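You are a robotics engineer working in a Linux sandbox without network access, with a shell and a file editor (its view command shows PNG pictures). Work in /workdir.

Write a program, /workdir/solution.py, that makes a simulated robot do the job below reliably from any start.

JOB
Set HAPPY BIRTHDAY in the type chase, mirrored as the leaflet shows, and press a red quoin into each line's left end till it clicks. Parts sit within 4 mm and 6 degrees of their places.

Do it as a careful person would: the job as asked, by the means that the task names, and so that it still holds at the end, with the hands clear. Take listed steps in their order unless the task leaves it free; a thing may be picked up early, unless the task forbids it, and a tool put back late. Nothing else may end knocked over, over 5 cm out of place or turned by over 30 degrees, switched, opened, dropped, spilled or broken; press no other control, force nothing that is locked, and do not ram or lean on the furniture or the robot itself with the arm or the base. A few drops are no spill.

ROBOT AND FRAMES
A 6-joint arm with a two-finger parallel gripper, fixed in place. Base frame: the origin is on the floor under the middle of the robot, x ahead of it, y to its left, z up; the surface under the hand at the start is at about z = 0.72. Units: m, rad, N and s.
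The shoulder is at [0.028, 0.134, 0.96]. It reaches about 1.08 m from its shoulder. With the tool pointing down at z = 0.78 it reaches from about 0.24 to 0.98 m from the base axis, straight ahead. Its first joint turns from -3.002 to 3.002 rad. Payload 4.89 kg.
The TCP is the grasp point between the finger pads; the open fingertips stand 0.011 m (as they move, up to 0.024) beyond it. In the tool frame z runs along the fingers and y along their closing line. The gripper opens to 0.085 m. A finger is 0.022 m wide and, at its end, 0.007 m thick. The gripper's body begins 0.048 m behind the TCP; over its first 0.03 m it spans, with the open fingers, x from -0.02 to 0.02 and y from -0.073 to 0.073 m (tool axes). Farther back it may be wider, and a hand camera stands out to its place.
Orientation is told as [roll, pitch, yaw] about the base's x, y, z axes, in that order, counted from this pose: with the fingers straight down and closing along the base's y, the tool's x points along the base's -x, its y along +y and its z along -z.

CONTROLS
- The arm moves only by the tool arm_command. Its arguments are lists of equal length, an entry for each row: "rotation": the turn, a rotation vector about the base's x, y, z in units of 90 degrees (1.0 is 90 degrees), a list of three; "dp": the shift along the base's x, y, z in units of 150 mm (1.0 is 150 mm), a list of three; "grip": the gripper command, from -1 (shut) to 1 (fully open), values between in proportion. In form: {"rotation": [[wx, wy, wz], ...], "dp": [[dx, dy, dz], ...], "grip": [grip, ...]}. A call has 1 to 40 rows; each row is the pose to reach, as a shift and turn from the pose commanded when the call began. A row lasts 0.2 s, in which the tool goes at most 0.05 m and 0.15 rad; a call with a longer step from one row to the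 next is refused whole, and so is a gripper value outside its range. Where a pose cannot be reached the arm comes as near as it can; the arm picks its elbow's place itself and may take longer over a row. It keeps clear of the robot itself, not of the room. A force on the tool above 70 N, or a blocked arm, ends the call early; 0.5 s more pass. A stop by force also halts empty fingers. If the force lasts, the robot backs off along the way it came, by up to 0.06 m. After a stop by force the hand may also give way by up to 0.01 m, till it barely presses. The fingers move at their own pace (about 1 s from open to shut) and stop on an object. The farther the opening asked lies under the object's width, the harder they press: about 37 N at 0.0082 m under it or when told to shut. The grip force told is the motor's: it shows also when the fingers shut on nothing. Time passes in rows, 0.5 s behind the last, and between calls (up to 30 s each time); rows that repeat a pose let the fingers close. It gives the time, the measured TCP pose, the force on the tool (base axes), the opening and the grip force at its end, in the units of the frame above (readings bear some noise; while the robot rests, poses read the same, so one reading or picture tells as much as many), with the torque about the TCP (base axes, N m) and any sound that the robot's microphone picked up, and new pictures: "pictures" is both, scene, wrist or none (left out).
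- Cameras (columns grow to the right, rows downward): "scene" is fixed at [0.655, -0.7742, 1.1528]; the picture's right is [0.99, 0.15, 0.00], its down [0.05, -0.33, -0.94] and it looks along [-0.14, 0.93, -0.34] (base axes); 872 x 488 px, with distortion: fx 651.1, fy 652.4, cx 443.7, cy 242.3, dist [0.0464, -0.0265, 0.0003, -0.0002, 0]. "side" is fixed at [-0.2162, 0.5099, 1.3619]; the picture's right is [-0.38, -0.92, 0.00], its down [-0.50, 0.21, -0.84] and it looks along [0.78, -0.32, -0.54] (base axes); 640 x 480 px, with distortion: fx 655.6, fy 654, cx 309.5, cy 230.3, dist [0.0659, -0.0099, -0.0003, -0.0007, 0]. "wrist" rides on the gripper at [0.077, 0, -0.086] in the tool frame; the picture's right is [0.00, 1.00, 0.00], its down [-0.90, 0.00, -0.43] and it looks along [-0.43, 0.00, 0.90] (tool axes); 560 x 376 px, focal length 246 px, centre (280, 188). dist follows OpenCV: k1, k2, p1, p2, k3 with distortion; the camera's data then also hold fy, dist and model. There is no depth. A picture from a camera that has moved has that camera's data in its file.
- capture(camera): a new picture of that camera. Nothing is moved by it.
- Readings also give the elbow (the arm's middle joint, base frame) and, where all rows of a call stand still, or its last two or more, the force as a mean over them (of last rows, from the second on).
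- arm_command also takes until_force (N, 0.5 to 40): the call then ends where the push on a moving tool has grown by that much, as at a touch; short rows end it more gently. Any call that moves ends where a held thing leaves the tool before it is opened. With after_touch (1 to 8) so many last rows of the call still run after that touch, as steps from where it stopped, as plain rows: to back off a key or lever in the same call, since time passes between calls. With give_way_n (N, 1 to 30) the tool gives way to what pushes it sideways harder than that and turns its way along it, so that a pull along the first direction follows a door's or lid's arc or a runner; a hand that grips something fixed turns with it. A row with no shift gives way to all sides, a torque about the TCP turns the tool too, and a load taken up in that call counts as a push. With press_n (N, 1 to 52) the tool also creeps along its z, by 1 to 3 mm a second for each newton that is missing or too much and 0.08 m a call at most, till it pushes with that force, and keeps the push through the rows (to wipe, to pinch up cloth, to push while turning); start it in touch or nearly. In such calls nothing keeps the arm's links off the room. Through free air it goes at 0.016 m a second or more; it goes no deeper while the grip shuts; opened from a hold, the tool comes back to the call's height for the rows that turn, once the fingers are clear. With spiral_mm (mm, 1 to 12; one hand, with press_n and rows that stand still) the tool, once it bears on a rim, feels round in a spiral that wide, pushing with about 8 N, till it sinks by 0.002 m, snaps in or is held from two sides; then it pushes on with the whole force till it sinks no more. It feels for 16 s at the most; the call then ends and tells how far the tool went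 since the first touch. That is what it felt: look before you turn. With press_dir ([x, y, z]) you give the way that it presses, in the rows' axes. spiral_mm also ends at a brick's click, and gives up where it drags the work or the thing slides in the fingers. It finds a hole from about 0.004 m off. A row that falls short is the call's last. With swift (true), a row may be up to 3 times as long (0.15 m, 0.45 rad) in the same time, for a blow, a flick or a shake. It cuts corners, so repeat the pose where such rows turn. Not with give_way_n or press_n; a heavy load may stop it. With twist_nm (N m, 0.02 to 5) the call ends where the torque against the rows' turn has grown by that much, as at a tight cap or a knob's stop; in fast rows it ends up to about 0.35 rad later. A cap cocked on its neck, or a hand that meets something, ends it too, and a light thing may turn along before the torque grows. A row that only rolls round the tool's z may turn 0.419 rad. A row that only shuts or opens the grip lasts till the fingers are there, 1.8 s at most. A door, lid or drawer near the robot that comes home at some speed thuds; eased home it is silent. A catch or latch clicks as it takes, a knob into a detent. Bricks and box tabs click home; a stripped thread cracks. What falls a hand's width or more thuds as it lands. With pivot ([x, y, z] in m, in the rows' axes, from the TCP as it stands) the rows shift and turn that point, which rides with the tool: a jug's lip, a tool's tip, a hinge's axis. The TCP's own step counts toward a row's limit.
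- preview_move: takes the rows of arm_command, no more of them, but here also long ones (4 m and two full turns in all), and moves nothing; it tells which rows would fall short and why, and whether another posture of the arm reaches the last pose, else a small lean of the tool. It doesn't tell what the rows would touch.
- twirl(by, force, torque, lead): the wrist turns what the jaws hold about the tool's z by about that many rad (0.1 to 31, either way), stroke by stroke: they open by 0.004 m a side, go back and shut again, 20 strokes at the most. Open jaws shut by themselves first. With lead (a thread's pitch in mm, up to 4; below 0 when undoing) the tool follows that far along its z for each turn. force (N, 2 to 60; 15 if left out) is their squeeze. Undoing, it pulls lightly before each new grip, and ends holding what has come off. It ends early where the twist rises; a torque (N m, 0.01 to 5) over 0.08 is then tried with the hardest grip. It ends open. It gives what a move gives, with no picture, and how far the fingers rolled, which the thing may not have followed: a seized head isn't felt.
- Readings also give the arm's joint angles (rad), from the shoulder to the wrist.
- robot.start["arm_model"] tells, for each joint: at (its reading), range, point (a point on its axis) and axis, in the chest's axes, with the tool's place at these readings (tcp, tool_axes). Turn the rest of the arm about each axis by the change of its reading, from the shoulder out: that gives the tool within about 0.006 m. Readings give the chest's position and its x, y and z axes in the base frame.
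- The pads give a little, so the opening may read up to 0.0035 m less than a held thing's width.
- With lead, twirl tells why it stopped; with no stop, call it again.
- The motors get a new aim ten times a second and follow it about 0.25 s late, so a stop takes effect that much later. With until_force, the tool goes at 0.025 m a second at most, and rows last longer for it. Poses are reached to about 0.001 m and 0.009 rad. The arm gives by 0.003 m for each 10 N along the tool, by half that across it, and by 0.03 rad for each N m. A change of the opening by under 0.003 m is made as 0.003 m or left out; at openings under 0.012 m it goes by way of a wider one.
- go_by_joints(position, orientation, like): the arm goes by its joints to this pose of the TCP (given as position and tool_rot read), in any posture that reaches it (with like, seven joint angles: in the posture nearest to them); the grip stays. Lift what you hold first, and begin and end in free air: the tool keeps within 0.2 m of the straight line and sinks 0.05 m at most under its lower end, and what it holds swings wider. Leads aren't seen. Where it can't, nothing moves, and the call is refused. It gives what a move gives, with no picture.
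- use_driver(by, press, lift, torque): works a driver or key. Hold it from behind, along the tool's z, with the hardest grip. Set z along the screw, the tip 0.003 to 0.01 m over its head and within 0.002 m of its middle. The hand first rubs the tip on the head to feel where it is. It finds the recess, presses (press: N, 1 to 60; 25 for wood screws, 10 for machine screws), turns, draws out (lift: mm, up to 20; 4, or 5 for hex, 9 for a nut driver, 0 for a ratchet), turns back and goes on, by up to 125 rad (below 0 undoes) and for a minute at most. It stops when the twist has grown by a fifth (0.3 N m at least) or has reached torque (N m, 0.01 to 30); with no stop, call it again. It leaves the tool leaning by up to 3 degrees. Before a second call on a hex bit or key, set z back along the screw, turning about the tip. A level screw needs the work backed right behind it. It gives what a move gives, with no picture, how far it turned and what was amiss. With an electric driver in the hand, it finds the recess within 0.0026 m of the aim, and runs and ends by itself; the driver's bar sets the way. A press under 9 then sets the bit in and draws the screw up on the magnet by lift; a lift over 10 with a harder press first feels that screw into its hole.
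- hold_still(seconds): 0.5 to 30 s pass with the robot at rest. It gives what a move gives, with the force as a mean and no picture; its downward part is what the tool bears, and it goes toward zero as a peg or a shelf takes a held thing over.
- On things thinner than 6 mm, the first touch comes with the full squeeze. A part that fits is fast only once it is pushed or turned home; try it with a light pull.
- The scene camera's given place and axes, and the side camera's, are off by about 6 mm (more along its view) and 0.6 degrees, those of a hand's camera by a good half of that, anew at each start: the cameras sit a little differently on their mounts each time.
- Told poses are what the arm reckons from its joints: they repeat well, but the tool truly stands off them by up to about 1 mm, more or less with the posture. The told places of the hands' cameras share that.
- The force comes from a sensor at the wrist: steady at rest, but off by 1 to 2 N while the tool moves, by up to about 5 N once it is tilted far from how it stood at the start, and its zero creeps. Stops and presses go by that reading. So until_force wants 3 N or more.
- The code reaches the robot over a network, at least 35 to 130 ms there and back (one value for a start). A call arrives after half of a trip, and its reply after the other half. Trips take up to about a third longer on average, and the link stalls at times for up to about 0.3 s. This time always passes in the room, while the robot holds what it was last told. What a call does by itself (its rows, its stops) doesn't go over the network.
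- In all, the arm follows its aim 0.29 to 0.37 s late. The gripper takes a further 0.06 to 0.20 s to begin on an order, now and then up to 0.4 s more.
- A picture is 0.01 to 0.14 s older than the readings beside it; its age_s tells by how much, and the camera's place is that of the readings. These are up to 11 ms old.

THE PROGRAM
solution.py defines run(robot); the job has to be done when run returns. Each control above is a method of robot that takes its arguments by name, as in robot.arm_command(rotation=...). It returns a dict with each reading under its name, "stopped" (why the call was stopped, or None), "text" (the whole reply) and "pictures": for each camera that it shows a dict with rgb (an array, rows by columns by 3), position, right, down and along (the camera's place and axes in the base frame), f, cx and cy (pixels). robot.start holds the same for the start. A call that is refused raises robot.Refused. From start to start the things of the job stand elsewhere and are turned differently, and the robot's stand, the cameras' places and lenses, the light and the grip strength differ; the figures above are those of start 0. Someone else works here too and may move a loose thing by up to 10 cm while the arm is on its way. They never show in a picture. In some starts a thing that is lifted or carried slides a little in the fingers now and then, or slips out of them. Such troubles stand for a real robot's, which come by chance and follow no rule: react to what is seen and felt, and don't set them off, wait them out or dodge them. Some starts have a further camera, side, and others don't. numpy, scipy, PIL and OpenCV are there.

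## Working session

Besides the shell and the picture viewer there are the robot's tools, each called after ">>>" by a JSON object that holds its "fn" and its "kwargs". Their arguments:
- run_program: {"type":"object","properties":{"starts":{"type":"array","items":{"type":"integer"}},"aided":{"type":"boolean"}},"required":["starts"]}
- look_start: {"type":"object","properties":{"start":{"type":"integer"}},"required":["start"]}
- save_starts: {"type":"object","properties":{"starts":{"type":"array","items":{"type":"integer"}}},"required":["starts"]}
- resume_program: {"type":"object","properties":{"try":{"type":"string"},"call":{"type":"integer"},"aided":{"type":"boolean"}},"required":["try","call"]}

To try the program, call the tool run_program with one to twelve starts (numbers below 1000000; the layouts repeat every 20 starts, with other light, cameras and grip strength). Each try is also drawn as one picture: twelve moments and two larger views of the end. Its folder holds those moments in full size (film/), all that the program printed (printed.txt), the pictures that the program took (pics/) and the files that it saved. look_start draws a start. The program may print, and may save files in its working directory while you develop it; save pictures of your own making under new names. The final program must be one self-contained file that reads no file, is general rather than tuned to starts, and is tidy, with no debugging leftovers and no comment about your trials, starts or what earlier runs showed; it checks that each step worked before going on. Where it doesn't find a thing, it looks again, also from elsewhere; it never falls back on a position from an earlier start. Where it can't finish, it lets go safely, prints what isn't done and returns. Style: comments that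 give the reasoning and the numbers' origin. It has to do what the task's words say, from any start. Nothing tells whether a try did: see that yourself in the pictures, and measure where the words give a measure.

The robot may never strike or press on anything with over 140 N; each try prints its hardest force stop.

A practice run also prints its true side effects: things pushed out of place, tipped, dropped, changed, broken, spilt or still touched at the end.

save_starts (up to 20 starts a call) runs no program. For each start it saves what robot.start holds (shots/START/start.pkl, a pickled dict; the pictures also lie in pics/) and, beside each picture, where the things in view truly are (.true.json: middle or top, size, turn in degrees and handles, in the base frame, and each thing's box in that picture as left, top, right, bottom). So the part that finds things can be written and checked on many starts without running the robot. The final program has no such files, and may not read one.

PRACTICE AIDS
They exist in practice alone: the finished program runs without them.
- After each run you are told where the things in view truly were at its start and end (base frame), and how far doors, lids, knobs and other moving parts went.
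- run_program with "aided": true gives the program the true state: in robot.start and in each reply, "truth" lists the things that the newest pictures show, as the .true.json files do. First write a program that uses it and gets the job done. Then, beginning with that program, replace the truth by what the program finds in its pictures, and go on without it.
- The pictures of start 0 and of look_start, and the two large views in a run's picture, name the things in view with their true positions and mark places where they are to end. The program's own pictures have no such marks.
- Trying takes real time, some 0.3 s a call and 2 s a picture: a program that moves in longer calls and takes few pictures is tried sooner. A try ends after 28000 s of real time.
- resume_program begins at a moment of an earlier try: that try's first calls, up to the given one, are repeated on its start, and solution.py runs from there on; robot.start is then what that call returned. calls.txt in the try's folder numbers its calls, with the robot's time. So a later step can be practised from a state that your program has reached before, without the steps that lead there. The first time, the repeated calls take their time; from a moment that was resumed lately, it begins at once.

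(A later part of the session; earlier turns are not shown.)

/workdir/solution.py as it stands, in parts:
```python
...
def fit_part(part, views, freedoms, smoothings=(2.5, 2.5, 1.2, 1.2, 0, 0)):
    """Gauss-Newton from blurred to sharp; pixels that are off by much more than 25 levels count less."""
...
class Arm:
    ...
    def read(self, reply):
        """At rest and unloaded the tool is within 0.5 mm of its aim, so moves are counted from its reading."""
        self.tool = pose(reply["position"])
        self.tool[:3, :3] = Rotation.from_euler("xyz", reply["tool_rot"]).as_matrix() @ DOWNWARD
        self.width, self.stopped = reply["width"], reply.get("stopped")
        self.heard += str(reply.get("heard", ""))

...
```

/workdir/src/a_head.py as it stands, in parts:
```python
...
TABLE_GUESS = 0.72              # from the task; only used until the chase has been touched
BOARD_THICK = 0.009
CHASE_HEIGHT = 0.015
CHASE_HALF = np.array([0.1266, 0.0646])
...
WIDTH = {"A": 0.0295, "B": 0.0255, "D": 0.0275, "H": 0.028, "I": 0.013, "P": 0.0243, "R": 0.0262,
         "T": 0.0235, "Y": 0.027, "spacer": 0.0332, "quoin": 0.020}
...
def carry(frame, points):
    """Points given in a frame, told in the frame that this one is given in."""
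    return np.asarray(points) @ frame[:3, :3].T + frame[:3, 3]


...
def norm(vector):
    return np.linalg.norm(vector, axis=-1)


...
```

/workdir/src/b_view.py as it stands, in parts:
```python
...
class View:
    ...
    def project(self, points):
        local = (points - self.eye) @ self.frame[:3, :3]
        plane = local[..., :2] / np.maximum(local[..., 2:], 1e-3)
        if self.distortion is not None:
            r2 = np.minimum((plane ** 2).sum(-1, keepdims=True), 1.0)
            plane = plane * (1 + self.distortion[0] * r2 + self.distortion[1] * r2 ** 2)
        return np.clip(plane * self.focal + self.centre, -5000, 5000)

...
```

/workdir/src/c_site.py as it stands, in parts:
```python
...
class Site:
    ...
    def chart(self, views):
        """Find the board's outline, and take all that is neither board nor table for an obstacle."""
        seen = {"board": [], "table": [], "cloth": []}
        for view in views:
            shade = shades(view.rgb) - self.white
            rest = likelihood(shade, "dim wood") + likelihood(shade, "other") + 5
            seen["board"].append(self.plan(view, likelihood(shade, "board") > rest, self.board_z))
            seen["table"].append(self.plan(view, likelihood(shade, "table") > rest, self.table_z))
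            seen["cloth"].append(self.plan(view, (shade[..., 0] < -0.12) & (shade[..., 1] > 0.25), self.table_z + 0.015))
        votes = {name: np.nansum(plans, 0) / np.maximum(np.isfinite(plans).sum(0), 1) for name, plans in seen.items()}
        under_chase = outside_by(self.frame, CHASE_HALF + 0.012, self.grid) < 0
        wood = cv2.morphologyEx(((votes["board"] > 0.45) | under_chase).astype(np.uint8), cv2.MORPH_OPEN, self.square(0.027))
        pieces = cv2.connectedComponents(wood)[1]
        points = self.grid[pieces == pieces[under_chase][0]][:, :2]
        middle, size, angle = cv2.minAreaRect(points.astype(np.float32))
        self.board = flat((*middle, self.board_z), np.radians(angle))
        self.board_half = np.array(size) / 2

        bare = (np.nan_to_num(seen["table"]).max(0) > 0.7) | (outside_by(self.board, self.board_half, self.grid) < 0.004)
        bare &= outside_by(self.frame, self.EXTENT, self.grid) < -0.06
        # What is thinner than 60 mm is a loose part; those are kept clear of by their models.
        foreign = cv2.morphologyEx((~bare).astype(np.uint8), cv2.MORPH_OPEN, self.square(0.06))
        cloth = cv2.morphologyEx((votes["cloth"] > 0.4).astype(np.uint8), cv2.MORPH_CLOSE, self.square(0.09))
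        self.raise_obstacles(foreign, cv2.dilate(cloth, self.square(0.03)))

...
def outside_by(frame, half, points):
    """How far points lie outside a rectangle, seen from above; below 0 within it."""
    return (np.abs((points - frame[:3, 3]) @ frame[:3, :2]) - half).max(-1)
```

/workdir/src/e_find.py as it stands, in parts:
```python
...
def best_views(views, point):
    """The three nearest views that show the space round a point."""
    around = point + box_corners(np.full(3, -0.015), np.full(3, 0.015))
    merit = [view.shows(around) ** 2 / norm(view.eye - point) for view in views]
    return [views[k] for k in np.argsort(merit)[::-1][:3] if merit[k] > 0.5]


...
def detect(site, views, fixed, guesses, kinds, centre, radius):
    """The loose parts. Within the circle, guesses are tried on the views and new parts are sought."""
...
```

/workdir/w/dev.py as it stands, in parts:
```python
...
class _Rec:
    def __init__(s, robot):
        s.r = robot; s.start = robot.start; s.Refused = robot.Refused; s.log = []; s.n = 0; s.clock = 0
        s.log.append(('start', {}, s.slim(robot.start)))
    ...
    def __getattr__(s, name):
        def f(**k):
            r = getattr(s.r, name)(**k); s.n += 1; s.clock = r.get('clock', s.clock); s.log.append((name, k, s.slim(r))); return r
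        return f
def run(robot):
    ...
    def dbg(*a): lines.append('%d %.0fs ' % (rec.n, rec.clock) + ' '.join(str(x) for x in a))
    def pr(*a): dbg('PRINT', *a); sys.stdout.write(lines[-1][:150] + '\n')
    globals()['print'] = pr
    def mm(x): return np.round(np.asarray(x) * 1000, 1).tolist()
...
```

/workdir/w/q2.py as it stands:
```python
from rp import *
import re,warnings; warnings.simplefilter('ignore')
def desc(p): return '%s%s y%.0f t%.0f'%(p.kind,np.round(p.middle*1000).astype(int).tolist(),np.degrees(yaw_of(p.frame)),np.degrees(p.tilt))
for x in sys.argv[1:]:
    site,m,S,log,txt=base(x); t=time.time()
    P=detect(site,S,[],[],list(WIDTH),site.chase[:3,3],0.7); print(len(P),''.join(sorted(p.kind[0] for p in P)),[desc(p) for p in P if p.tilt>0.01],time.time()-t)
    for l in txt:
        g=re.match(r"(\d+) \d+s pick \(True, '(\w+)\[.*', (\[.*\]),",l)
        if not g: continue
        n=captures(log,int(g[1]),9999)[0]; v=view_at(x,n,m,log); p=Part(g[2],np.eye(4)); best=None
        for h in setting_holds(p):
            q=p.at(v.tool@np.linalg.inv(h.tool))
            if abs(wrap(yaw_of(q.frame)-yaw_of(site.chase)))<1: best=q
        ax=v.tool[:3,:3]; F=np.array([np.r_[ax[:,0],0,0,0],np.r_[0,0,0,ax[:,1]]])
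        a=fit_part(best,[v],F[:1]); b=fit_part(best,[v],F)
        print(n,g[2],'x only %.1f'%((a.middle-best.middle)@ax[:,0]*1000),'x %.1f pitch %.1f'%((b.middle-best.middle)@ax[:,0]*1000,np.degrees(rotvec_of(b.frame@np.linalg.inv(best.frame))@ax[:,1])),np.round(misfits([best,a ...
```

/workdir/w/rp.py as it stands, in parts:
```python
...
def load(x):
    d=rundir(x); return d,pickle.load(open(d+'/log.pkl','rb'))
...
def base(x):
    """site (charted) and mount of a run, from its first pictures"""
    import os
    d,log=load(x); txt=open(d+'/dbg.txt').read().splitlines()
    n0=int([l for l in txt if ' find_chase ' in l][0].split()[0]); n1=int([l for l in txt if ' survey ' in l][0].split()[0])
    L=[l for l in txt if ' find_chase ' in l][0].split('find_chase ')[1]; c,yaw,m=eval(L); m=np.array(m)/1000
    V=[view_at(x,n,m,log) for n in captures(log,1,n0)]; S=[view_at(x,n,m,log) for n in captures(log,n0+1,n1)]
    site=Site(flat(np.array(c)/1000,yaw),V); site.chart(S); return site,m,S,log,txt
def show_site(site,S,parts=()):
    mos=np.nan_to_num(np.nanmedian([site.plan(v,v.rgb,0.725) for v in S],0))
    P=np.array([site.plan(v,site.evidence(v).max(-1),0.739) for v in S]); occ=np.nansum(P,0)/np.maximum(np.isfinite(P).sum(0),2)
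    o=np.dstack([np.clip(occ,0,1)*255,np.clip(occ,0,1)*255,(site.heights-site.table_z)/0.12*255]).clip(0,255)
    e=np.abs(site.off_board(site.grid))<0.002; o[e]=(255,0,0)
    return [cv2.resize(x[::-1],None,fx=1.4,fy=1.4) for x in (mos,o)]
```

```bash
cd /workdir && sed -n 1,260p src/h_job.py
```

```text
# ------------------------------------------------------------------------------------------------
# The job
# ------------------------------------------------------------------------------------------------
class Upset(Exception):
    """A step went otherwise than planned. The part is looked for again and the step repeated."""


class Unfinished(Exception):
    """The job can't be carried on."""


class Compositor:
    CARRY = 0.045       # what travels keeps this far over the board: a block on its end is 36 mm high
    GAP = 0.003         # a part goes down this far from its neighbour and is then slid up to it

    def __init__(self, robot):
        self.arm, self.start, self.site = Arm(robot), robot.start, None
        self.loose = []                             # parts, in the base frame
        self.lines = [[] for _ in LINES]            # set parts, in the chase's frame
        self.locked = []                            # likewise the quoins that have clicked
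        self.held = None                            # the part in the fingers, and the hold on it
        self.surveys = 0

    @property
    def fixed(self):
        return [part.at(self.site.chase @ part.frame) for part in itertools.chain(self.locked, *self.lines)]

    @property
    def missing(self):
        """The kinds that are still to be set, each as often as it is needed."""
        return ([kind for (_, kinds), line in zip(LINES, self.lines) for kind in kinds[len(line):]]
                + ["quoin"] * (len(LINES) - len(self.locked)))

    # ---- moving about --------------------------------------------------------------------------

    def go(self, target, **options):
        arrived = self.arm.move(target, **options)
        self.check_hold()
        if not arrived:
            raise Upset(f"the arm stopped short ({self.arm.stopped})")

    def feel(self, shift, step=0.002, force=4):
        touched = self.arm.feel(shift, step, force)
        self.check_hold()
        return touched

    def check_hold(self):
        if self.held and not self.arm.holding:
            self.held = None
            raise Upset("the part slipped out of the fingers")

    def bulk(self):
        """The hand with what it holds, in the tool frame."""
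        points = hand_points(round(self.arm.opening, 3), round(self.arm.width, 3))
        if self.held:
            part, hold = self.held
            inside = box_points(part.low, (*part.high[:2], part.height), 0.008)
            points = np.vstack([points, carry(np.linalg.inv(hold.tool), inside)])
        return points

    def route(self, target):
        """Up, across and down, on the lowest level that is clear; None if there is none."""
        bulk, parts = self.bulk(), self.loose + self.fixed
        for extra in (0, 0.03, 0.08, 0.16):
            level = self.site.board_z + self.CARRY + extra
            stops = [leant(shifted(tool, max(0, level - carry(tool, bulk)[:, 2].min()) * UP))
                     for tool in (self.arm.tool, target)]
            if (all(has_room(tool, bulk, self.site, parts, 0.004) for tool in way(*stops, 0.02, 0.2))
                    and self.arm.allows(stops + [target])):
                return stops + [target]
        return None

    def follow(self, stops):
        for stop in stops:
            if norm(stop[:3, 3] - self.arm.tool[:3, 3]) > 0.002 or np.abs(stop - self.arm.tool).max() > 0.02:
                self.go(stop)

    def travel(self, target):
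        stops = self.route(target)
        if stops is None:       # from high over the chase the way to most places is free
            self.go(leant(shifted(self.arm.tool, max(0, self.site.board_z + 0.15 - self.arm.tool[2, 3]) * UP)))
            self.go(self.overview())
            stops = self.route(target)
        if stops is None:
            raise Upset("no clear way was found")
        self.follow(stops)

    def overview(self):
        return hand(carry(self.site.chase, (0, -0.04, 0.22)), yaw_of(self.site.chase) + np.pi / 2)

    # ---- looking -------------------------------------------------------------------------------

    def first_sight(self):
        """A rough pose of the chase and the hand camera's picture of it, from 0.25 m above."""
        top = TABLE_GUESS + BOARD_THICK + CHASE_HEIGHT
        sights = [spot_chase(View(picture), (0.4, 0.3, top), 0.8, 0.006) for picture in self.start["pictures"].values()]
        # The chase scores over 0.6 and other things under 0.35. Failing that, the hand camera sweeps round.
        places = [chase[:3, 3] for score, chase in sorted(sights, key=lambda sight: -sight[0]) if score > 0.4]
        places += [carry(flat((0, 0, top), bearing), (0.6, 0, 0)) for bearing in (0.6, 1.1, 0.1, -0.5, -1.1)]
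        self.go(shifted(self.arm.tool, max(0, top + 0.27 - self.arm.tool[2, 3]) * UP))
        for place in places:
            bearing = np.arctan2(place[1], place[0])
            self.go(hand(carry(flat(place, bearing), (-0.06, 0, 0.27)), bearing))
            view = self.arm.look()
            score, chase = spot_chase(view, place, 0.36, 0.004)
            chase, _, support = fit_chase([view], chase)
            if score > 0.4 and support > 15:
                return chase if chase[:2, 1] @ chase[:2, 3] > 0 else chase @ flat((0, 0, 0), np.pi), view
        raise Unfinished("the chase wasn't found")

    def find_chase(self):
        """Touch the chase's middle bar for its height, then calibrate the hand camera on its rim."""
        chase, view = self.first_sight()
        self.arm.opening = 0
        self.go(hand(carry(chase, (0, 0, fingertip(0) + 0.04)), yaw_of(chase)))
        chase = fit_chase([self.arm.look()], chase)[0]
        self.go(hand(carry(chase, (0, 0, fingertip(0) + 0.025)), yaw_of(chase)))
        if not self.feel(-0.05 * UP):
            raise Unfinished("the chase wasn't felt")
        chase[2, 3] = self.arm.tool[2, 3] - fingertip(0)
        self.go(shifted(self.arm.tool, 0.04 * UP))
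        self.arm.opening = FULL_OPENING
        views = [view]
        # Turning about the tool shows the camera's sideways error, pitching that along its view.
        for yaw, pitch in ((0, 0.4), (0, 0), (0.7, 0), (np.pi - 0.7, 0), (np.pi, 0), (np.pi, 0.4)):
            heading = flat(chase[:3, 3], yaw_of(chase) + yaw)
            self.go(hand(carry(heading, (-0.075 * pitch, 0, 0.106 - 0.1 * pitch)), yaw_of(heading), pitch * heading[:3, 1]))
            views.append(self.arm.look())
        chase, self.arm.mount, support = fit_chase(views, chase, self.arm.mount)
        if support < 30:        # of 84 points, some 55 are in view and fit
            raise Unfinished("the chase's rim wasn't made out")
        self.site = Site(facing_marks(chase, views), views)

    def track_chase(self, view, parts):
        """The arm's small errors change with its posture, so the chase is fitted anew in each close picture."""
        chase, _, support = fit_chase([view], self.site.chase, None, (6, 3, 2.5), parts + self.fixed + self.loose)
        if support < 10:
            self.travel(self.overview())
            view = self.arm.look()
            rough = spot_chase(view, self.site.chase[:3, 3], 0.3, 0.003)[1]
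            yaw = yaw_of(self.site.chase) + wrap(yaw_of(rough) - yaw_of(self.site.chase), np.pi)
            self.site.chase = fit_chase([view], flat(rough[:3, 3], yaw))[0]
            raise Upset("the chase wasn't where it was expected")
        self.site.chase = chase

    def look_at(self, place, height, yaws, sides):
        """Pictures of a place from beside it by these shares of the camera's height, at the first yaw that works."""
        def vantage(yaw, side):     # the place lies 15 degrees ahead of the camera's foot, clear of the fingers
            camera = height - CAMERA_PLACE[2]
            heading = yaw - side
            return leant(hand(carry(flat(place, heading), (CAMERA_PLACE[0] - 0.27 * camera, side * camera, height)), heading))

        views = []
        for side in sorted(sides, key=lambda side: norm((vantage(yaws[0], side) - self.arm.tool)[:3, 3])):
            for yaw in yaws:
                target = vantage(yaw, side)
                stops = self.route(target) if reachable(target) else None
                if stops:
                    self.follow(stops)
                    views.append(self.arm.look())
                    break
        return views

    def survey(self):
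        """Picture the work top, row by row, and find all loose parts. Each survey is wider than the last."""
        if self.surveys == 4:
            raise Unfinished("a part wasn't found")
        wider, self.surveys = 1 + 0.12 * self.surveys, self.surveys + 1
        views, columns = [], np.array([0.33, 0.11, -0.11, -0.33]) * wider
        for row, y in enumerate((0.08, -0.06 * wider, -0.2 * wider)):
            for x in columns[::(-1) ** row]:
                views += self.look_at(carry(self.site.chase, (x, y, 0)), 0.19 * wider,
                                      yaw_of(self.site.chase) + np.pi / 2 + np.array([0, 1.2, -1.2, np.pi]), [0])
        if self.surveys == 1:
            self.site.chart(views)
        self.loose = detect(self.site, views, self.fixed, self.loose, sorted(set(self.missing)), self.site.chase[:3, 3], 0.7)

    def inspect(self, place, yaw, wide=False):
        """Bring up to date what is known of the parts round a place. Wide, it takes in 0.16 m."""
        now = posture(self.arm.tool)
        yaws = sorted(yaw + np.arange(8) * np.pi / 4,
                      key=lambda other: 2 * abs(np.sin(other - yaw)) + abs(roll_of(hand(place, other)) - now[1]))
        views = self.look_at(place, 0.21 if wide else 0.085, yaws, (-0.22, 0.22))
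        if wide:
            views += self.look_at(place, 0.21, yaws[::-1], (-0.22, 0.22))
        self.loose = detect(self.site, views, self.fixed, self.loose, sorted(set(self.missing)), place, 0.16 if wide else 0.07)

    def likeliest(self, kind):
        """The loose part to look at next for this kind: one that seems to be it, else one that may be."""
        def surplus(part):
            return sum(other.kind == part.kind and other.upright for other in self.loose) > self.missing.count(part.kind)

        def rank(part):
            return (not (part.kind == kind and part.upright), part.upright and not surplus(part),
                    not self.setting_options(part), norm(part.middle - self.site.chase[:3, 3]))

        return min((part for part in self.loose if part.kind == kind
                    or part.letter and kind in OUTLINES and not (part.upright and part.seen_closely)), key=rank, default=None)

    def close_look(self, kind):
        """A part that has just been seen from close by, and that is of this kind or hides its face."""
        for _ in range(20):
            guess = self.likeliest(kind)
            if guess is None:
                self.survey()
                continue
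            part = self.look_again(guess)
            if part and (part.kind == kind or not part.upright):
                return part
        raise Unfinished("a part wasn't made out")

    def look_again(self, guess):
        """The part as close pictures show it now, or None if it has been moved."""
        self.inspect(guess.middle, yaw_of(guess.frame))
        self.loose = [part for part in self.loose if part is not guess]
        part = min(self.loose, key=lambda part: norm(part.middle - guess.middle), default=None)
        if part and part.seen_closely and norm(part.middle - guess.middle) < 0.02:
            return part
        print(f"{guess.kind}: not where it was; looking round")
        self.inspect(guess.middle, yaw_of(guess.frame), wide=True)
        return None

    # ---- planning ------------------------------------------------------------------------------

    def opening_for(self, part, hold):
        """The widest opening at which the hand gets round the part with this hold, or None."""
        tool = part.frame @ hold.tool
        others = [other for other in self.loose + self.fixed if norm(other.middle - part.middle) > 0.005]
        if reachable(tool) and stretch(shifted(backed(tool), 0.03 * UP)) < REACH:
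            for slack in (0.018, 0.009):
                points = hand_points(round(hold.span, 3), round(hold.span + slack, 3))
                if all(has_room(stop, points, self.site, others, 0.0015) for stop in (tool, backed(tool))):
                    return hold.span + slack
        return None

    def setting_options(self, part):
        """Holds that take the part straight to the chase, those with the least turning of the wrist first."""
        if not part.upright or part.tilt > 0.6:
            return []
        turns = (0, np.pi) if part.kind in SYMMETRIC else (0,)
        options = [(part.at(part.frame @ flat((0, 0, 0), turn)), hold) for turn in turns for hold in setting_holds(part)]
        rolls = [(roll_of(self.arm.tool), roll_of(posed.frame @ hold.tool), roll_of(self.site.chase @ hold.tool))
                 for posed, hold in options]
        return [options[k] for k in np.argsort(np.abs(np.diff(rolls)).sum(1))
                if abs(rolls[k][2]) < ROLL_LIMIT - 0.3 and self.opening_for(*options[k])]

    def free_spots(self, near):
        """Level places with room round them, well within reach, the nearest first."""
        site = self.site
        spots = site.grid[::7, ::7].reshape(-1, 3).copy()
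        spots[:, 2] = site.floor(spots)
        room = np.min([norm((spots - part.middle)[:, :2]) - 0.02 for part in self.loose]
                      + [outside_by(site.chase, CHASE_HALF, spots), 1.6 * np.abs(site.off_board(spots)),
                         site.look_up(cv2.distanceTransform(1 - site.foreign, cv2.DIST_L2, 5), spots, 0) * site.CELL - 0.03], 0)
        radius = norm((spots - SHOULDER_PLACE)[:, :2])
        cost = norm(spots - near) + norm(spots - site.chase[:3, 3]) + 10 * np.maximum(0.06 - room, 0)
        return [spots[k] for k in np.argsort(cost) if room[k] > 0.04 and 0.42 < radius[k] < 0.8]

    def resting_pose(self, part, hold, goal):
        """Where the held part can be put down with its direction `goal` up, turning it little; or None."""
```

```bash
cd /workdir && sed -n 260,500p src/h_job.py; ls; ls tries* 2>/dev/null | head -30
```

```text
        """Where the held part can be put down with its direction `goal` up, turning it little; or None."""
        level = moved(part, np.r_[0, 0, 0, lean_of(UP, part.frame[:3, :3] @ goal)])
        points = hand_points(round(hold.span, 3), round(hold.span + 0.018, 3))
        for spot, turn in itertools.product(self.free_spots(part.middle)[:60:6], (0, 0.8, -0.8, 1.6, -1.6, 2.4, -2.4, np.pi)):
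            rest = moved(level, np.r_[spot - (*level.middle[:2], level.corners[:, 2].min()), 0, 0, turn])
            tool = rest.frame @ hold.tool
            if (reachable(tool) and stretch(shifted(tool, 0.06 * UP)) < REACH and np.abs(posture(tool)[2][1][2] - tool[2, 3]) > 0.1
                    and has_room(tool, points, self.site, [other for other in self.loose if other is not part] + self.fixed, 0.0015)):
                return rest
        return None

    # ---- handling ------------------------------------------------------------------------------

    def pick(self, part, hold):
        """Take the part up. Tells False, with nothing moved, if the arm has no way there."""
        tool, self.arm.opening = part.frame @ hold.tool, self.opening_for(part, hold)
        stops = self.route(backed(tool))
        if not stops or not self.arm.allows(stops + [tool]):
            return False
        self.follow(stops)
        if abs(self.arm.width - self.arm.opening) > 0.003:
            self.arm.grip(self.arm.opening)
        if self.feel(tool[:3, 3] - self.arm.tool[:3, 3], 0.004, 6) and norm(tool[:3, 3] - self.arm.tool[:3, 3]) > 0.002:
            raise Upset("the fingers met something on the way down")
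        self.arm.grip(max(hold.span - 0.012, 0))
        # The pads give, so the opening may read up to 3.5 mm under the width.
        if not -0.0045 < self.arm.width - hold.span < 0.003:
            raise Upset(f"the fingers shut to {self.arm.width * 1000:.0f} mm instead of {hold.span * 1000:.0f}")
        self.loose = [other for other in self.loose if norm(other.middle - part.middle) > 0.005]
        self.held = (part, hold)
        if self.feel(0.012 * UP, 0.004, 12):
            self.held = None
            raise Upset("the part doesn't come up")
        return True

    def release(self, slack):
        self.held = None
        self.arm.grip(min(self.arm.width + slack, FULL_OPENING))
        self.go(leant(shifted(self.arm.tool, 0.04 * UP)))

    def put_down(self, rest):
        """Lower the held part onto a free spot by feel, as it may have slid in the fingers."""
        part, hold = self.held
        self.travel(shifted(rest.frame @ hold.tool, 0.018 * UP))
        if not self.feel(-0.026 * UP):
            raise Upset("the work top wasn't felt under the part")
        self.release(0.018)
        self.loose.append(rest)

    def rearrange(self, part):
        """Bring a part nearer to being settable: stand it up, or else move it to a roomy spot."""
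        up = part.upper_axis
        goals = [] if part.upright else [UP] if abs(up[2]) < 0.5 else AXES[[0, 3]]
        plans = [(holds, goal) for goal in goals for holds in turning_holds(part, goal)]
        for holds, goal in itertools.chain(plans, ((holds, up) for holds in moving_holds(part))):
            for hold in sorted(holds, key=lambda hold: abs(roll_of(part.frame @ hold.tool) - roll_of(self.arm.tool))):
                rest = self.opening_for(part, hold) and self.resting_pose(part, hold, goal)
                if rest and self.pick(part, hold):
                    self.put_down(rest)
                    return True
        return False

    def make_room(self, part):
        """Move one of the neighbours that leave the fingers no room."""
        for other in sorted(self.loose, key=lambda other: norm(other.middle - part.middle))[1:4]:
            if norm(other.middle - part.middle) < 0.08:
                other = self.look_again(other)
                if other is None or self.rearrange(other):
                    return
        raise Upset("the fingers have no room round the part")

    def fetch(self, kind):
        """Get a part of this kind into the fingers, held for setting."""
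        for _ in range(8):
            part = self.close_look(kind)
            if any(self.pick(*option) for option in self.setting_options(part)):
                return
            print(f"{part.kind}: moving it to get a grip for setting")
            if not self.rearrange(part):
                self.make_room(part)
        raise Unfinished("a part couldn't be got into a grip for setting")

    def seat(self, x, y, play):
        """Lower the held part into a channel at (x, y) till it stands on the floor; x may be off by `play`."""
        part, hold = self.held
        slot = flat((x, y, -CHANNEL_DEPTH), 0)
        self.travel(shifted(self.site.chase @ slot @ hold.tool, 0.032 * UP))
        view = self.arm.look()
        # The pads square and centre the part, so it can only have slid or turned between them.
        planned = part.at(self.arm.tool @ np.linalg.inv(hold.tool))
        axes = self.arm.tool[:3, :3]
        seen = fit_part(planned, [view], np.array([np.r_[axes[:, 0], 0, 0, 0], np.r_[0, 0, 0, axes[:, 1]]]))
        slide = (seen.middle - planned.middle) @ self.site.chase[:3, 0]
        if abs(slide) > play or seen.tilt > 0.08:
            raise Upset("the part has slid in the fingers")
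        self.track_chase(view, [seen])
        # The channel is 1 mm wider than the part and has 0.5 mm chamfers; a miss ends on its edge.
        for aside in (0, 0.0008, -0.0008, 0.0016, -0.0016):
            tool = self.site.chase @ shifted(slot, (-slide, aside, 0)) @ hold.tool
            for height, step in ((CHANNEL_DEPTH + 0.003, 0.004), (-0.004, 0.002)):
                touched = self.feel(tool[:3, 3] + height * UP - self.arm.tool[:3, 3], step)
                if touched:
                    break
            if touched and self.arm.tool[2, 3] - tool[2, 3] < 0.004:
                self.go(shifted(self.arm.tool, 0.0007 * UP))
                return
            self.go(shifted(self.arm.tool, 0.004 * UP))
        raise Upset("the part doesn't go into the channel")

    def slide(self, distance):
        """Slide the seated part along its channel till it bears on what is there, some 3 mm farther at most."""
        along = np.sign(distance) * self.site.chase[:3, 0]
        contact = self.arm.tool[:3, 3] @ along + abs(distance)
        for force in (3, 6):        # rubbing on the channel's wall may pass for the lighter touch
            self.feel((contact + 0.003 - self.arm.tool[:3, 3] @ along) * along, 0.0006, force)
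            if contact - self.arm.tool[:3, 3] @ along < 0.001:
                return

    def leave(self, x, y):
        """Let go of the seated part and see that it lies at (x, y). Gives it in the chase's frame."""
        part = self.held[0]
        self.release(0.009)
        view = self.arm.look()
        part = fit_part(part.at(self.site.chase @ flat((x, y, -CHANNEL_DEPTH), 0)), [view], SLIDING)
        self.track_chase(view, [part])
        placed = part.at(np.linalg.inv(self.site.chase) @ part.frame)
        if norm(placed.frame[:2, 3] - (x, y)) > 0.0025 or abs(yaw_of(placed.frame)) > 0.06:
            self.loose.append(part)
            raise Upset("the part doesn't lie in its place")
        return placed

    def line_end(self, index):
        """The x at which what is set of a line ends on the left."""
        line = self.lines[index]
        return line[-1].frame[0, 3] - line[-1].width / 2 if line else CHANNEL_END

    def set_type(self, index, kind):
        x, y = self.line_end(index) - WIDTH[kind] / 2, LINES[index][0]
        self.fetch(kind)
        self.seat(x - self.GAP, y, 0.002)
        self.slide(self.GAP)
        self.lines[index].append(self.leave(x, y))

    def set_quoin(self, index):
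        """Seat a quoin in the middle of the gap, slide it to the end wall and press it till it clicks."""
        x, y = -CHANNEL_END + WIDTH["quoin"] / 2, LINES[index][0]
        play = (self.line_end(index) + CHANNEL_END - WIDTH["quoin"]) / 2
        self.fetch("quoin")
        self.seat(x + play, y, 0.0015)
        self.slide(-play)
        quoin = self.leave(x, y)
        # Shut fingertips on its top push harder than a grip's friction would. It clicks at 20 to 30 N.
        self.arm.grip(0)
        self.go(hand(carry(self.site.chase @ quoin.frame, (0, 0, quoin.height + fingertip(0) + 0.005)),
                     yaw_of(self.arm.tool[:3, :3] @ DOWNWARD)))
        self.arm.heard = ""
        self.feel(-0.028 * UP, 0.001, 36)
        if not self.arm.heard:
            self.arm.press(50)
        clicked = bool(self.arm.heard)
        self.go(shifted(self.arm.tool, 0.05 * UP))
        if not clicked:
            self.loose.append(quoin.at(self.site.chase @ quoin.frame))
            raise Upset("the quoin didn't click")
        self.locked.append(quoin)

    def recover(self):
        """Empty the hand without dropping anything, then see how things lie round it."""
        place = np.append(self.arm.tool[:2, 3], self.site.board_z + 0.01)
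        if self.held:
            part, hold = self.held
            part = part.at(self.arm.tool @ np.linalg.inv(hold.tool))
            rest = self.resting_pose(part, hold, part.upper_axis)
            if rest is None:
                raise Unfinished("there is no free spot for the part")
            self.put_down(rest)
        else:
            if self.arm.holding:
                self.arm.grip(min(self.arm.width + 0.009, FULL_OPENING))
            self.go(leant(shifted(self.arm.tool, max(0, self.site.board_z + 0.085 - self.arm.tool[2, 3]) * UP)))
            self.inspect(place, yaw_of(self.site.chase) + np.pi / 2, wide=True)

    def persist(self, name, step, *arguments):
        """Repeat a step till it works."""
        upset = False
        for _ in range(10):
            try:
                if upset:
                    self.recover()
                return step(*arguments)
            except Upset as trouble:
                print(f"{name}: {trouble}")
                upset = True
        raise Unfinished(f"{name} didn't succeed")

    def proofread(self):
        """Look the chase over from two sides and name what isn't as the leaflet shows it."""
        views = [view for x in (0.06, -0.06) for view in self.look_at(
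            carry(self.site.chase, (x, 0, 0)), 0.1, [yaw_of(self.site.chase) + np.pi / 2], (-0.22, 0.22))]
        faults = []
        for part in self.fixed:
            seen = fit_part(part, best_views(views, part.middle), FREE)
            if norm(seen.middle - part.middle) > 0.004 or norm(rotvec_of(np.linalg.inv(part.frame) @ seen.frame)) > 0.15:
                faults.append(part.kind)
        return faults

    def work(self):
        self.find_chase()
        self.persist("the survey", self.survey)
        for index, (_, kinds) in enumerate(LINES):
            for kind in kinds:
                self.persist(kind, self.set_type, index, kind)
        for index in range(len(LINES)):
            self.persist("quoin", self.set_quoin, index)
        faults = self.proofread()
        if faults:
            raise Unfinished(f"out of place in the last look: {', '.join(faults)}")

    def withdraw(self):
        """Lower what is still held till it rests, let go and raise the hand."""
        arm = self.arm
        if self.held and arm.holding:
            arm.feel((self.site.table_z - arm.tool[2, 3]) * UP, 0.003)
            arm.grip(min(arm.width + 0.012, FULL_OPENING))
        arm.move(leant(shifted(arm.tool, max(0, TABLE_GUESS + 0.2 - arm.tool[2, 3]) * UP)))


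def run(robot):
    job = Compositor(robot)
    try:
        job.work()
        print("HAPPY BIRTHDAY is set and both quoins have clicked.")
    except (Unfinished, Upset, robot.Refused) as trouble:
        print(f"Not done: {trouble}. Still to be set: {', '.join(job.missing) or 'nothing'}.")
    job.withdraw()
pics
runs
shots
solution.py
src
start0
w
```

```bash
cd /workdir/w && cat lib.py | head -60 && cat > q3.py <<'E'
from rp import *
import warnings; warnings.simplefilter('ignore')
site,m,S,log,txt=base('203')
P=detect(site,S,[],[],list(WIDTH),site.chase[:3,3],0.7)
b=[p for p in P if p.tilt>0.5][0]
print(carry(np.linalg.inv(site.chase),b.middle))
ims=[]
for v in best_views(S,b.middle):
    im=v.rgb.copy(); px=v.project(b.corners)
    for q in px: cv2.circle(im,tuple(int(a) for a in q),1,(255,0,0),-1)
    ims.append(im)
a,o=show_site(site,S)
top=np.hstack(ims[:2]); bot=cv2.resize(np.hstack([a,o]),(top.shape[1],int(a.shape[0]*top.shape[1]/2/a.shape[1])))
cv2.imwrite('m.png',np.vstack([top,bot])[...,::-1])
E
python q3.py
```

```text
import glob,pickle,time,sys
src=''.join(open(f).read() for f in sorted(glob.glob('/workdir/src/*.py')))
exec(compile(src,'src','exec'),globals())
def tool_of(r):
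    T=np.eye(4); T[:3,:3]=Rotation.from_euler('xyz',r['tool_rot']).as_matrix()@DOWNWARD; T[:3,3]=r['position']; return T
def kind_of(th): return {'spacing':'spacer','spring':'quoin'}.get(th['name'].split()[0]) or th['name'].split()[1].upper()
def truth_part(th):
    c=np.array(th['centre']); c[2]=0.720 if c[2]<0.735 else 0.7288
    return Part(kind_of(th),flat(c,np.radians(th['yaw'])))
def datasets():
    cal=pickle.load(open('/workdir/w/cal.pkl','rb'))
    for f,x in cal.items():
        D=pickle.load(open(f,'rb')); m=np.r_[x[:3],-x[3:6]]
        for r in D['log']: r['view']=View(r['pictures']['wrist'],m,tool_of(r),r['width'])
        D['name']=f[14:-8]; D['chase']=flat([x[6],x[7],x[9]],x[8]); D['mount']=m
        yield D
def outline(im,part,view,s,col=(0,255,0),off=(0,0)):
    c=part.draw(view,np.array(off),np.array([im.shape[1]//s,im.shape[0]//s]),s)
    e=(c!=np.roll(c,1,0))|(c!=np.roll(c,1,1)); im[:e.shape[0],:e.shape[1]][e]=col
def tile(part,view,s=3,n=100,more=()):
    p=view.project(part.middle); o=np.clip((p-n/2).astype(int),0,view.size-n)
    im=cv2.resize(crop(view.rgb*(0.6+0.4*view.clear[...,None])+(1-view.clear[...,None])*[40,0,40],o,(n,n)),None,fx=s,fy=s,interpolation=cv2.INTER_CUBIC).clip(0,255).astype(np.uint8)
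    for q in more: outline(im,q,view,s,(255,0,255),o)
    outline(im,part,view,s,(0,255,0),o); return im
def sheet(ims,cols,fn='/workdir/w/m.png'):
    ims=list(ims)
    while len(ims)%cols: ims.append(ims[0]*0)
    cv2.imwrite(fn,np.vstack([np.hstack(ims[i:i+cols]) for i in range(0,len(ims),cols)])[...,::-1].astype(np.uint8))
[-0.308 -0.332  0.001][ WARN:0@30.834] global loadsave.cpp:1063 imwrite_ Unsupported depth image for selected encoder is fallbacked to CV_8U.
```

View /workdir/w/m.png

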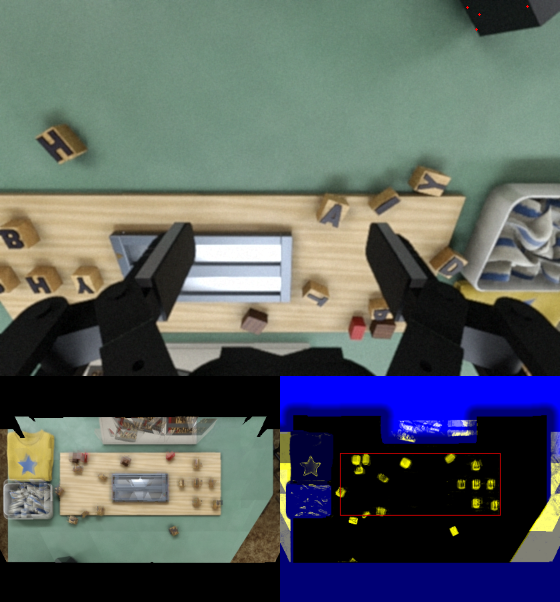

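```bash
cd /workdir && python - <<'E'
import json,glob,numpy as np
for s in range(20):
    T={}
    for f in glob.glob(f'shots/{s}/**/*.true.json',recursive=True):
        d=json.load(open(f)); d=d if isinstance(d,list) else d.get('things',d)
        for t in d: T[t['name']]=t
    r=sorted((np.hypot(*(t.get('centre') or t.get('middle') or t.get('top'))[:2]),n) for n,t in T.items())
    print(s,len(T),[(round(a,3),n) for a,n in r[:1]],round(r[-1][0],3))
E
```

```text
0 11 [(np.float64(0.403), 'letter i block')] 0.814
1 11 [(np.float64(0.417), 'letter i block')] 0.989
2 11 [(np.float64(0.415), 'letter y block')] 0.923
3 11 [(np.float64(0.368), 'letter y block')] 0.847
4 11 [(np.float64(0.431), 'letter y block')] 0.989
5 11 [(np.float64(0.286), 'letter y block')] 0.883
6 11 [(np.float64(0.394), 'letter i block')] 0.989
7 11 [(np.float64(0.434), 'letter y block')] 0.99
8 11 [(np.float64(0.349), 'letter y block')] 0.919
9 11 [(np.float64(0.32), 'letter y block')] 0.919
10 11 [(np.float64(0.561), 'letter y block')] 0.962
11 11 [(np.float64(0.506), 'letter i block')] 0.852
12 11 [(np.float64(0.336), 'letter i block')] 0.919
13 11 [(np.float64(0.479), 'letter y block')] 0.962
14 11 [(np.float64(0.259), 'letter i block')] 0.847
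15 11 [(np.float64(0.361), 'letter y block')] 0.919
16 11 [(np.float64(0.336), 'letter i block')] 0.847
17 11 [(np.float64(0.392), 'letter y block')] 0.953
18 11 [(np.float64(0.448), 'letter y block')] 0.883
19 11 [(np.float64(0.428), 'letter i block')] 0.99
```

```bash
cd /workdir && python - <<'E'
import re
def sub(f,a,b):
    s=open(f).read(); assert s.count(a)==1,(f,a,s.count(a)); open(f,'w').write(s.replace(a,b))
sub('src/c_site.py','''        bare &= outside_by(self.frame, self.EXTENT, self.grid) < -0.06
''','''        bare &= (outside_by(self.frame, self.EXTENT, self.grid) < -0.06) & (norm(self.grid[..., :2]) > STAND_RADIUS)
''')
sub('src/a_head.py','''BOARD_THICK = 0.009
''','''STAND_RADIUS = 0.21             # takes in the corners of the robot's own stand
BOARD_THICK = 0.009
''')
sub('src/h_job.py','''        seen = fit_part(planned, [view], np.array([np.r_[axes[:, 0], 0, 0, 0], np.r_[0, 0, 0, axes[:, 1]]]))
        slide = (seen.middle - planned.middle) @ self.site.chase[:3, 0]
        if abs(slide) > play or seen.tilt > 0.08:
''','''        freedoms = np.array([np.r_[axes[:, 0], 0, 0, 0], np.r_[0, 0, 0, axes[:, 1]]])
        seen = fit_part(planned, [view], freedoms[:1])
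        slide = (seen.middle - planned.middle) @ self.site.chase[:3, 0]
        # One picture tells a letter's turn to 0.06 rad, that of a part without a face to 0.17.
        if abs(slide) > play or fit_part(seen, [view], freedoms).tilt > (0.13 if part.letter else 0.3):
''')
sub('w/dev.py','''            r = getattr(s.r, name)(**k); s.n += 1;''','''            if time.time() - s.t0 > 2400 or s.clock > 1500 or s.troubles > 16: raise RuntimeError('dev budget')
            r = getattr(s.r, name)(**k); s.n += 1;''')
sub('w/dev.py','''s.n = 0; s.clock = 0''','''s.n = 0; s.clock = 0; s.t0 = time.time(); s.troubles = 0''')
sub('w/dev.py','''    def pr(*a): dbg('PRINT', *a); sys.stdout.write(lines[-1][:150] + '\\n')''','''    def pr(*a): dbg('PRINT', *a); rec.troubles += 1; sys.stdout.write(lines[-1][:110] + '\\n')''')
E
cat > w/build.sh <<'E'
cd /workdir; if [ "$1" = final ]; then cat src/*.py > solution.py; else cat src/*.py w/dev.py > solution.py; fi; python -m py_compile solution.py && wc -l solution.py
E
sh w/build.sh; cd w; python q2.py 203 | head -3
```

```text
1565 solution.py
17 AABDHHIPPRTYYqqss [] 26.444846630096436
74 spacer x only 0.4 x -0.7 pitch 9.5 [13.4 13.  11.1]
99 spacer x only -0.2 x -1.2 pitch 8.2 [11.7 11.   9.6]
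```

>>> {"fn": "run_program", "kwargs": {"starts": [222,223,225,228]}}

```text
start 222: the program ran to its end; ended at 928 s after 808 calls; force stops 0; side effects: none; picture: runs/010_start222/film.png
truly, at the start (base frame, m): spacing block middle [0.081, 0.63, 0.738], turned 0.0 degrees; letter h block middle [0.583, 0.63, 0.741], turned 0.0 degrees; letter a block middle [0.15, 0.609, 0.741], turned 74.0 degrees; letter p block middle [0.649, 0.63, 0.741], turned 0.0 degrees; letter p block middle [-0.026, 0.69, 0.741], turned -170.0 degrees; letter y block middle [0.51, 0.577, 0.741], turned -6.0 degrees; spacing block middle [0.168, 0.733, 0.738], turned -76.0 degrees; letter b block middle [0.525, 0.453, 0.732], turned 177.0 degrees; letter i block middle [0.011, 0.416, 0.732], turned -15.0 degrees; letter r block middle [0.639, 0.413, 0.732], turned 158.0 degrees; letter t block middle [0.14, 0.655, 0.741], turned 98.0 degrees; letter h block middle [0.609, 0.515, 0.741], turned -155.0 degrees; letter d block middle [0.099, 0.759, 0.741], turned 142.0 degrees; letter a block middle [0.583, 0.715, 0.741], turned 0.0 degrees; letter y block middle [0.062, 0.41, 0.732], turned -35.0 degrees; spring quoin middle [0.458, 0.714, 0.739], turned -148.0 degrees
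truly, at the end (base frame, m): spacing block middle [0.26, 0.64, 0.743], turned 0.0 degrees; letter h block middle [0.396, 0.641, 0.746], turned 0.0 degrees; letter a block middle [0.368, 0.641, 0.746], turned 0.0 degrees; letter p block middle [0.341, 0.641, 0.746], turned 0.0 degrees; letter p block middle [0.316, 0.641, 0.746], turned 0.0 degrees; letter y block middle [0.29, 0.641, 0.746], turned 0.0 degrees; spacing block middle [0.427, 0.641, 0.743], turned -180.0 degrees; letter b block middle [0.431, 0.579, 0.746], turned 0.0 degrees; letter i block middle [0.412, 0.58, 0.746], turned 0.0 degrees; letter r block middle [0.392, 0.58, 0.746], turned 0.0 degrees; letter t block middle [0.367, 0.579, 0.746], turned 0.0 degrees; letter h block middle [0.342, 0.58, 0.746], turned -180.0 degrees; letter d block middle [0.314, 0.579, 0.746], turned 0.0 degrees; letter a block middle [0.285, 0.579, 0.746], turned 0.0 degrees; letter y block middle [0.257, 0.579, 0.746], turned 0.0 degrees; spring quoin middle [0.231, 0.641, 0.746], turned 180.0 degrees
176 222s PRINT P: the part has slid in the fingers
502 600s PRINT quoin: the arm stopped short (None)
522 619s PRINT quoin: moving it to get a grip for setting
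533 628s PRINT quoin: the part doesn't come up
564 657s PRINT quoin: the part has slid in the fingers
601 702s PRINT quoin: the arm stopped short (None)
620 719s PRINT quoin: moving it to get a grip for setting
628 732s PRINT quoin: the part doesn't come up
660 764s PRINT quoin: the part has slid in the fingers
700 808s PRINT quoin: the part doesn't go into the channel
740 852s PRINT quoin: the part doesn't go into the channel
780 897s PRINT quoin: the part doesn't go into the channel
805 921s PRINT quoin: the part has slid in the fingers
805 921s PRINT Not done: quoin didn't succeed. Still to be set: quoin, quoin.

start 223: the program ran to its end; ended at 701 s after 574 calls; force stops 0; side effects: none; picture: runs/010_start223/film.png
truly, at the start (base frame, m): spacing block middle [0.484, 0.424, 0.738], turned 129.0 degrees; letter h block middle [0.787, -0.037, 0.741], turned -45.0 degrees; letter a block middle [0.395, 0.179, 0.741], turned 116.0 degrees; letter p block middle [0.834, -0.084, 0.741], turned -45.0 degrees; letter p block middle [0.457, 0.381, 0.741], turned -129.0 degrees; letter y block middle [0.74, 0.009, 0.741], turned -45.0 degrees; spacing block middle [0.63, 0.255, 0.738], turned 16.0 degrees; letter b block middle [0.727, -0.098, 0.741], turned -45.0 degrees; letter i block middle [0.339, 0.216, 0.741], turned -93.0 degrees; letter r block middle [0.779, -0.165, 0.741], turned -45.0 degrees; letter t block middle [0.511, 0.278, 0.741], turned 13.0 degrees; letter h block middle [0.567, -0.117, 0.732], turned -19.0 degrees; letter d block middle [0.33, 0.368, 0.741], turned -75.0 degrees; letter a block middle [0.847, 0.023, 0.741], turned -45.0 degrees; letter y block middle [0.281, 0.238, 0.732], turned -150.0 degrees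; spring quoin middle [0.787, 0.128, 0.739], turned -91.0 degrees
truly, at the end (base frame, m): spacing block middle [0.567, 0.199, 0.743], turned 135.0 degrees; letter h block middle [0.581, 0.098, 0.746], turned -45.0 degrees; letter a block middle [0.643, 0.123, 0.746], turned -45.0 degrees; letter p block middle [0.606, 0.159, 0.746], turned -45.0 degrees; letter p block middle [0.624, 0.142, 0.746], turned -45.0 degrees; letter y block middle [0.588, 0.177, 0.746], turned -45.0 degrees; spacing block middle [0.685, 0.081, 0.743], turned -45.0 degrees; letter b block middle [0.644, 0.034, 0.746], turned -45.0 degrees; letter i block middle [0.63, 0.048, 0.746], turned -45.0 degrees; letter r block middle [0.616, 0.062, 0.746], turned -45.0 degrees; letter t block middle [0.599, 0.079, 0.746], turned -45.0 degrees; letter h block middle [0.663, 0.102, 0.746], turned -45.0 degrees; letter d block middle [0.561, 0.117, 0.746], turned -45.0 degrees; letter a block middle [0.541, 0.138, 0.746], turned -45.0 degrees; letter y block middle [0.521, 0.158, 0.746], turned -45.0 degrees; spring quoin middle [0.546, 0.219, 0.745], turned -44.0 degrees
144 190s PRINT A: the part doesn't go into the channel
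189 244s PRINT P: the fingers shut to 24 mm instead of 36
573 697s PRINT Not done: out of place in the last look: quoin, R. Still to be set: nothing.

start 225: the program ran to its end; ended at 752 s after 801 calls; force stops 0; side effects: none; picture: runs/010_start225/film.png
truly, at the start (base frame, m): spacing block middle [0.131, 0.53, 0.738], turned 0.0 degrees; letter h block middle [0.633, 0.53, 0.741], turned 0.0 degrees; letter a block middle [0.346, 0.405, 0.741], turned -119.0 degrees; letter p block middle [0.699, 0.53, 0.741], turned 0.0 degrees; letter p block middle [0.039, 0.651, 0.741], turned 116.0 degrees; letter y block middle [0.567, 0.53, 0.741], turned 0.0 degrees; spacing block middle [0.243, 0.607, 0.738], turned -178.0 degrees; letter b block middle [0.546, 0.361, 0.732], turned -70.0 degrees; letter i block middle [0.054, 0.405, 0.741], turned 141.0 degrees; letter r block middle [0.607, 0.236, 0.732], turned 100.0 degrees; letter t block middle [0.137, 0.583, 0.741], turned -123.0 degrees; letter h block middle [0.661, 0.438, 0.741], turned 35.0 degrees; letter d block middle [0.036, 0.533, 0.741], turned 134.0 degrees; letter a block middle [0.633, 0.615, 0.741], turned 0.0 degrees; letter y block middle [0.14, 0.249, 0.732], turned -55.0 degrees; spring quoin middle [0.546, 0.591, 0.739], turned 150.0 degrees
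truly, at the end (base frame, m): spacing block middle [0.31, 0.541, 0.743], turned 0.0 degrees; letter h block middle [0.447, 0.54, 0.746], turned 0.0 degrees; letter a block middle [0.418, 0.54, 0.746], turned 0.0 degrees; letter p block middle [0.391, 0.541, 0.746], turned 0.0 degrees; letter p block middle [0.366, 0.541, 0.746], turned 0.0 degrees; letter y block middle [0.341, 0.541, 0.746], turned 0.0 degrees; spacing block middle [0.477, 0.541, 0.743], turned 180.0 degrees; letter b block middle [0.481, 0.479, 0.746], turned 0.0 degrees; letter i block middle [0.462, 0.479, 0.746], turned 180.0 degrees; letter r block middle [0.442, 0.479, 0.746], turned 0.0 degrees; letter t block middle [0.417, 0.48, 0.746], turned 0.0 degrees; letter h block middle [0.392, 0.48, 0.746], turned 0.0 degrees; letter d block middle [0.364, 0.48, 0.746], turned 0.0 degrees; letter a block middle [0.336, 0.479, 0.746], turned 0.0 degrees; letter y block middle [0.307, 0.48, 0.746], turned 0.0 degrees; spring quoin middle [0.282, 0.541, 0.745], turned -179.0 degrees
374 435s PRINT H: the part has slid in the fingers
570 612s PRINT Y: moving it to get a grip for setting
800 748s PRINT Not done: out of place in the last look: quoin. Still to be set: nothing.

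start 228: the program ran to its end; ended at 729 s after 617 calls; force stops 0; side effects: none; picture: runs/010_start228/film.png
truly, at the start (base frame, m): spacing block middle [0.181, 0.53, 0.738], turned 0.0 degrees; letter h block middle [0.683, 0.53, 0.741], turned 0.0 degrees; letter a block middle [0.232, 0.475, 0.741], turned -79.0 degrees; letter p block middle [0.749, 0.53, 0.741], turned 0.0 degrees; letter p block middle [0.139, 0.667, 0.741], turned 128.0 degrees; letter y block middle [0.614, 0.559, 0.741], turned 0.0 degrees; spacing block middle [0.342, 0.652, 0.738], turned -160.0 degrees; letter b block middle [0.654, 0.45, 0.741], turned 24.0 degrees; letter i block middle [0.199, 0.35, 0.732], turned -90.0 degrees; letter r block middle [0.687, 0.329, 0.732], turned -166.0 degrees; letter t block middle [0.241, 0.545, 0.741], turned 121.0 degrees; letter h block middle [0.584, 0.241, 0.732], turned -121.0 degrees; letter d block middle [0.119, 0.508, 0.741], turned -23.0 degrees; letter a block middle [0.683, 0.615, 0.741], turned 0.0 degrees; letter y block middle [0.137, 0.321, 0.732], turned 11.0 degrees; spring quoin middle [0.583, 0.634, 0.739], turned -167.0 degrees
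truly, at the end (base frame, m): spacing block middle [0.36, 0.541, 0.743], turned 0.0 degrees; letter h block middle [0.496, 0.541, 0.746], turned 0.0 degrees; letter a block middle [0.468, 0.541, 0.746], turned 0.0 degrees; letter p block middle [0.441, 0.541, 0.746], turned 0.0 degrees; letter p block middle [0.416, 0.54, 0.746], turned 0.0 degrees; letter y block middle [0.39, 0.541, 0.746], turned 0.0 degrees; spacing block middle [0.527, 0.541, 0.743], turned 180.0 degrees; letter b block middle [0.531, 0.479, 0.746], turned 0.0 degrees; letter i block middle [0.512, 0.479, 0.746], turned 180.0 degrees; letter r block middle [0.492, 0.48, 0.746], turned 0.0 degrees; letter t block middle [0.467, 0.48, 0.746], turned 0.0 degrees; letter h block middle [0.442, 0.48, 0.746], turned 180.0 degrees; letter d block middle [0.414, 0.48, 0.746], turned 0.0 degrees; letter a block middle [0.385, 0.48, 0.746], turned 0.0 degrees; letter y block middle [0.357, 0.48, 0.746], turned 0.0 degrees; spring quoin middle [0.331, 0.541, 0.745], turned -180.0 degrees
85 98s PRINT spacer: the part slipped out of the fingers
501 593s PRINT quoin: the part has slid in the fingers
566 667s PRINT quoin: the chase wasn't where it was expected
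616 724s PRINT Not done: out of place in the last look: quoin. Still to be set: nothing.
```

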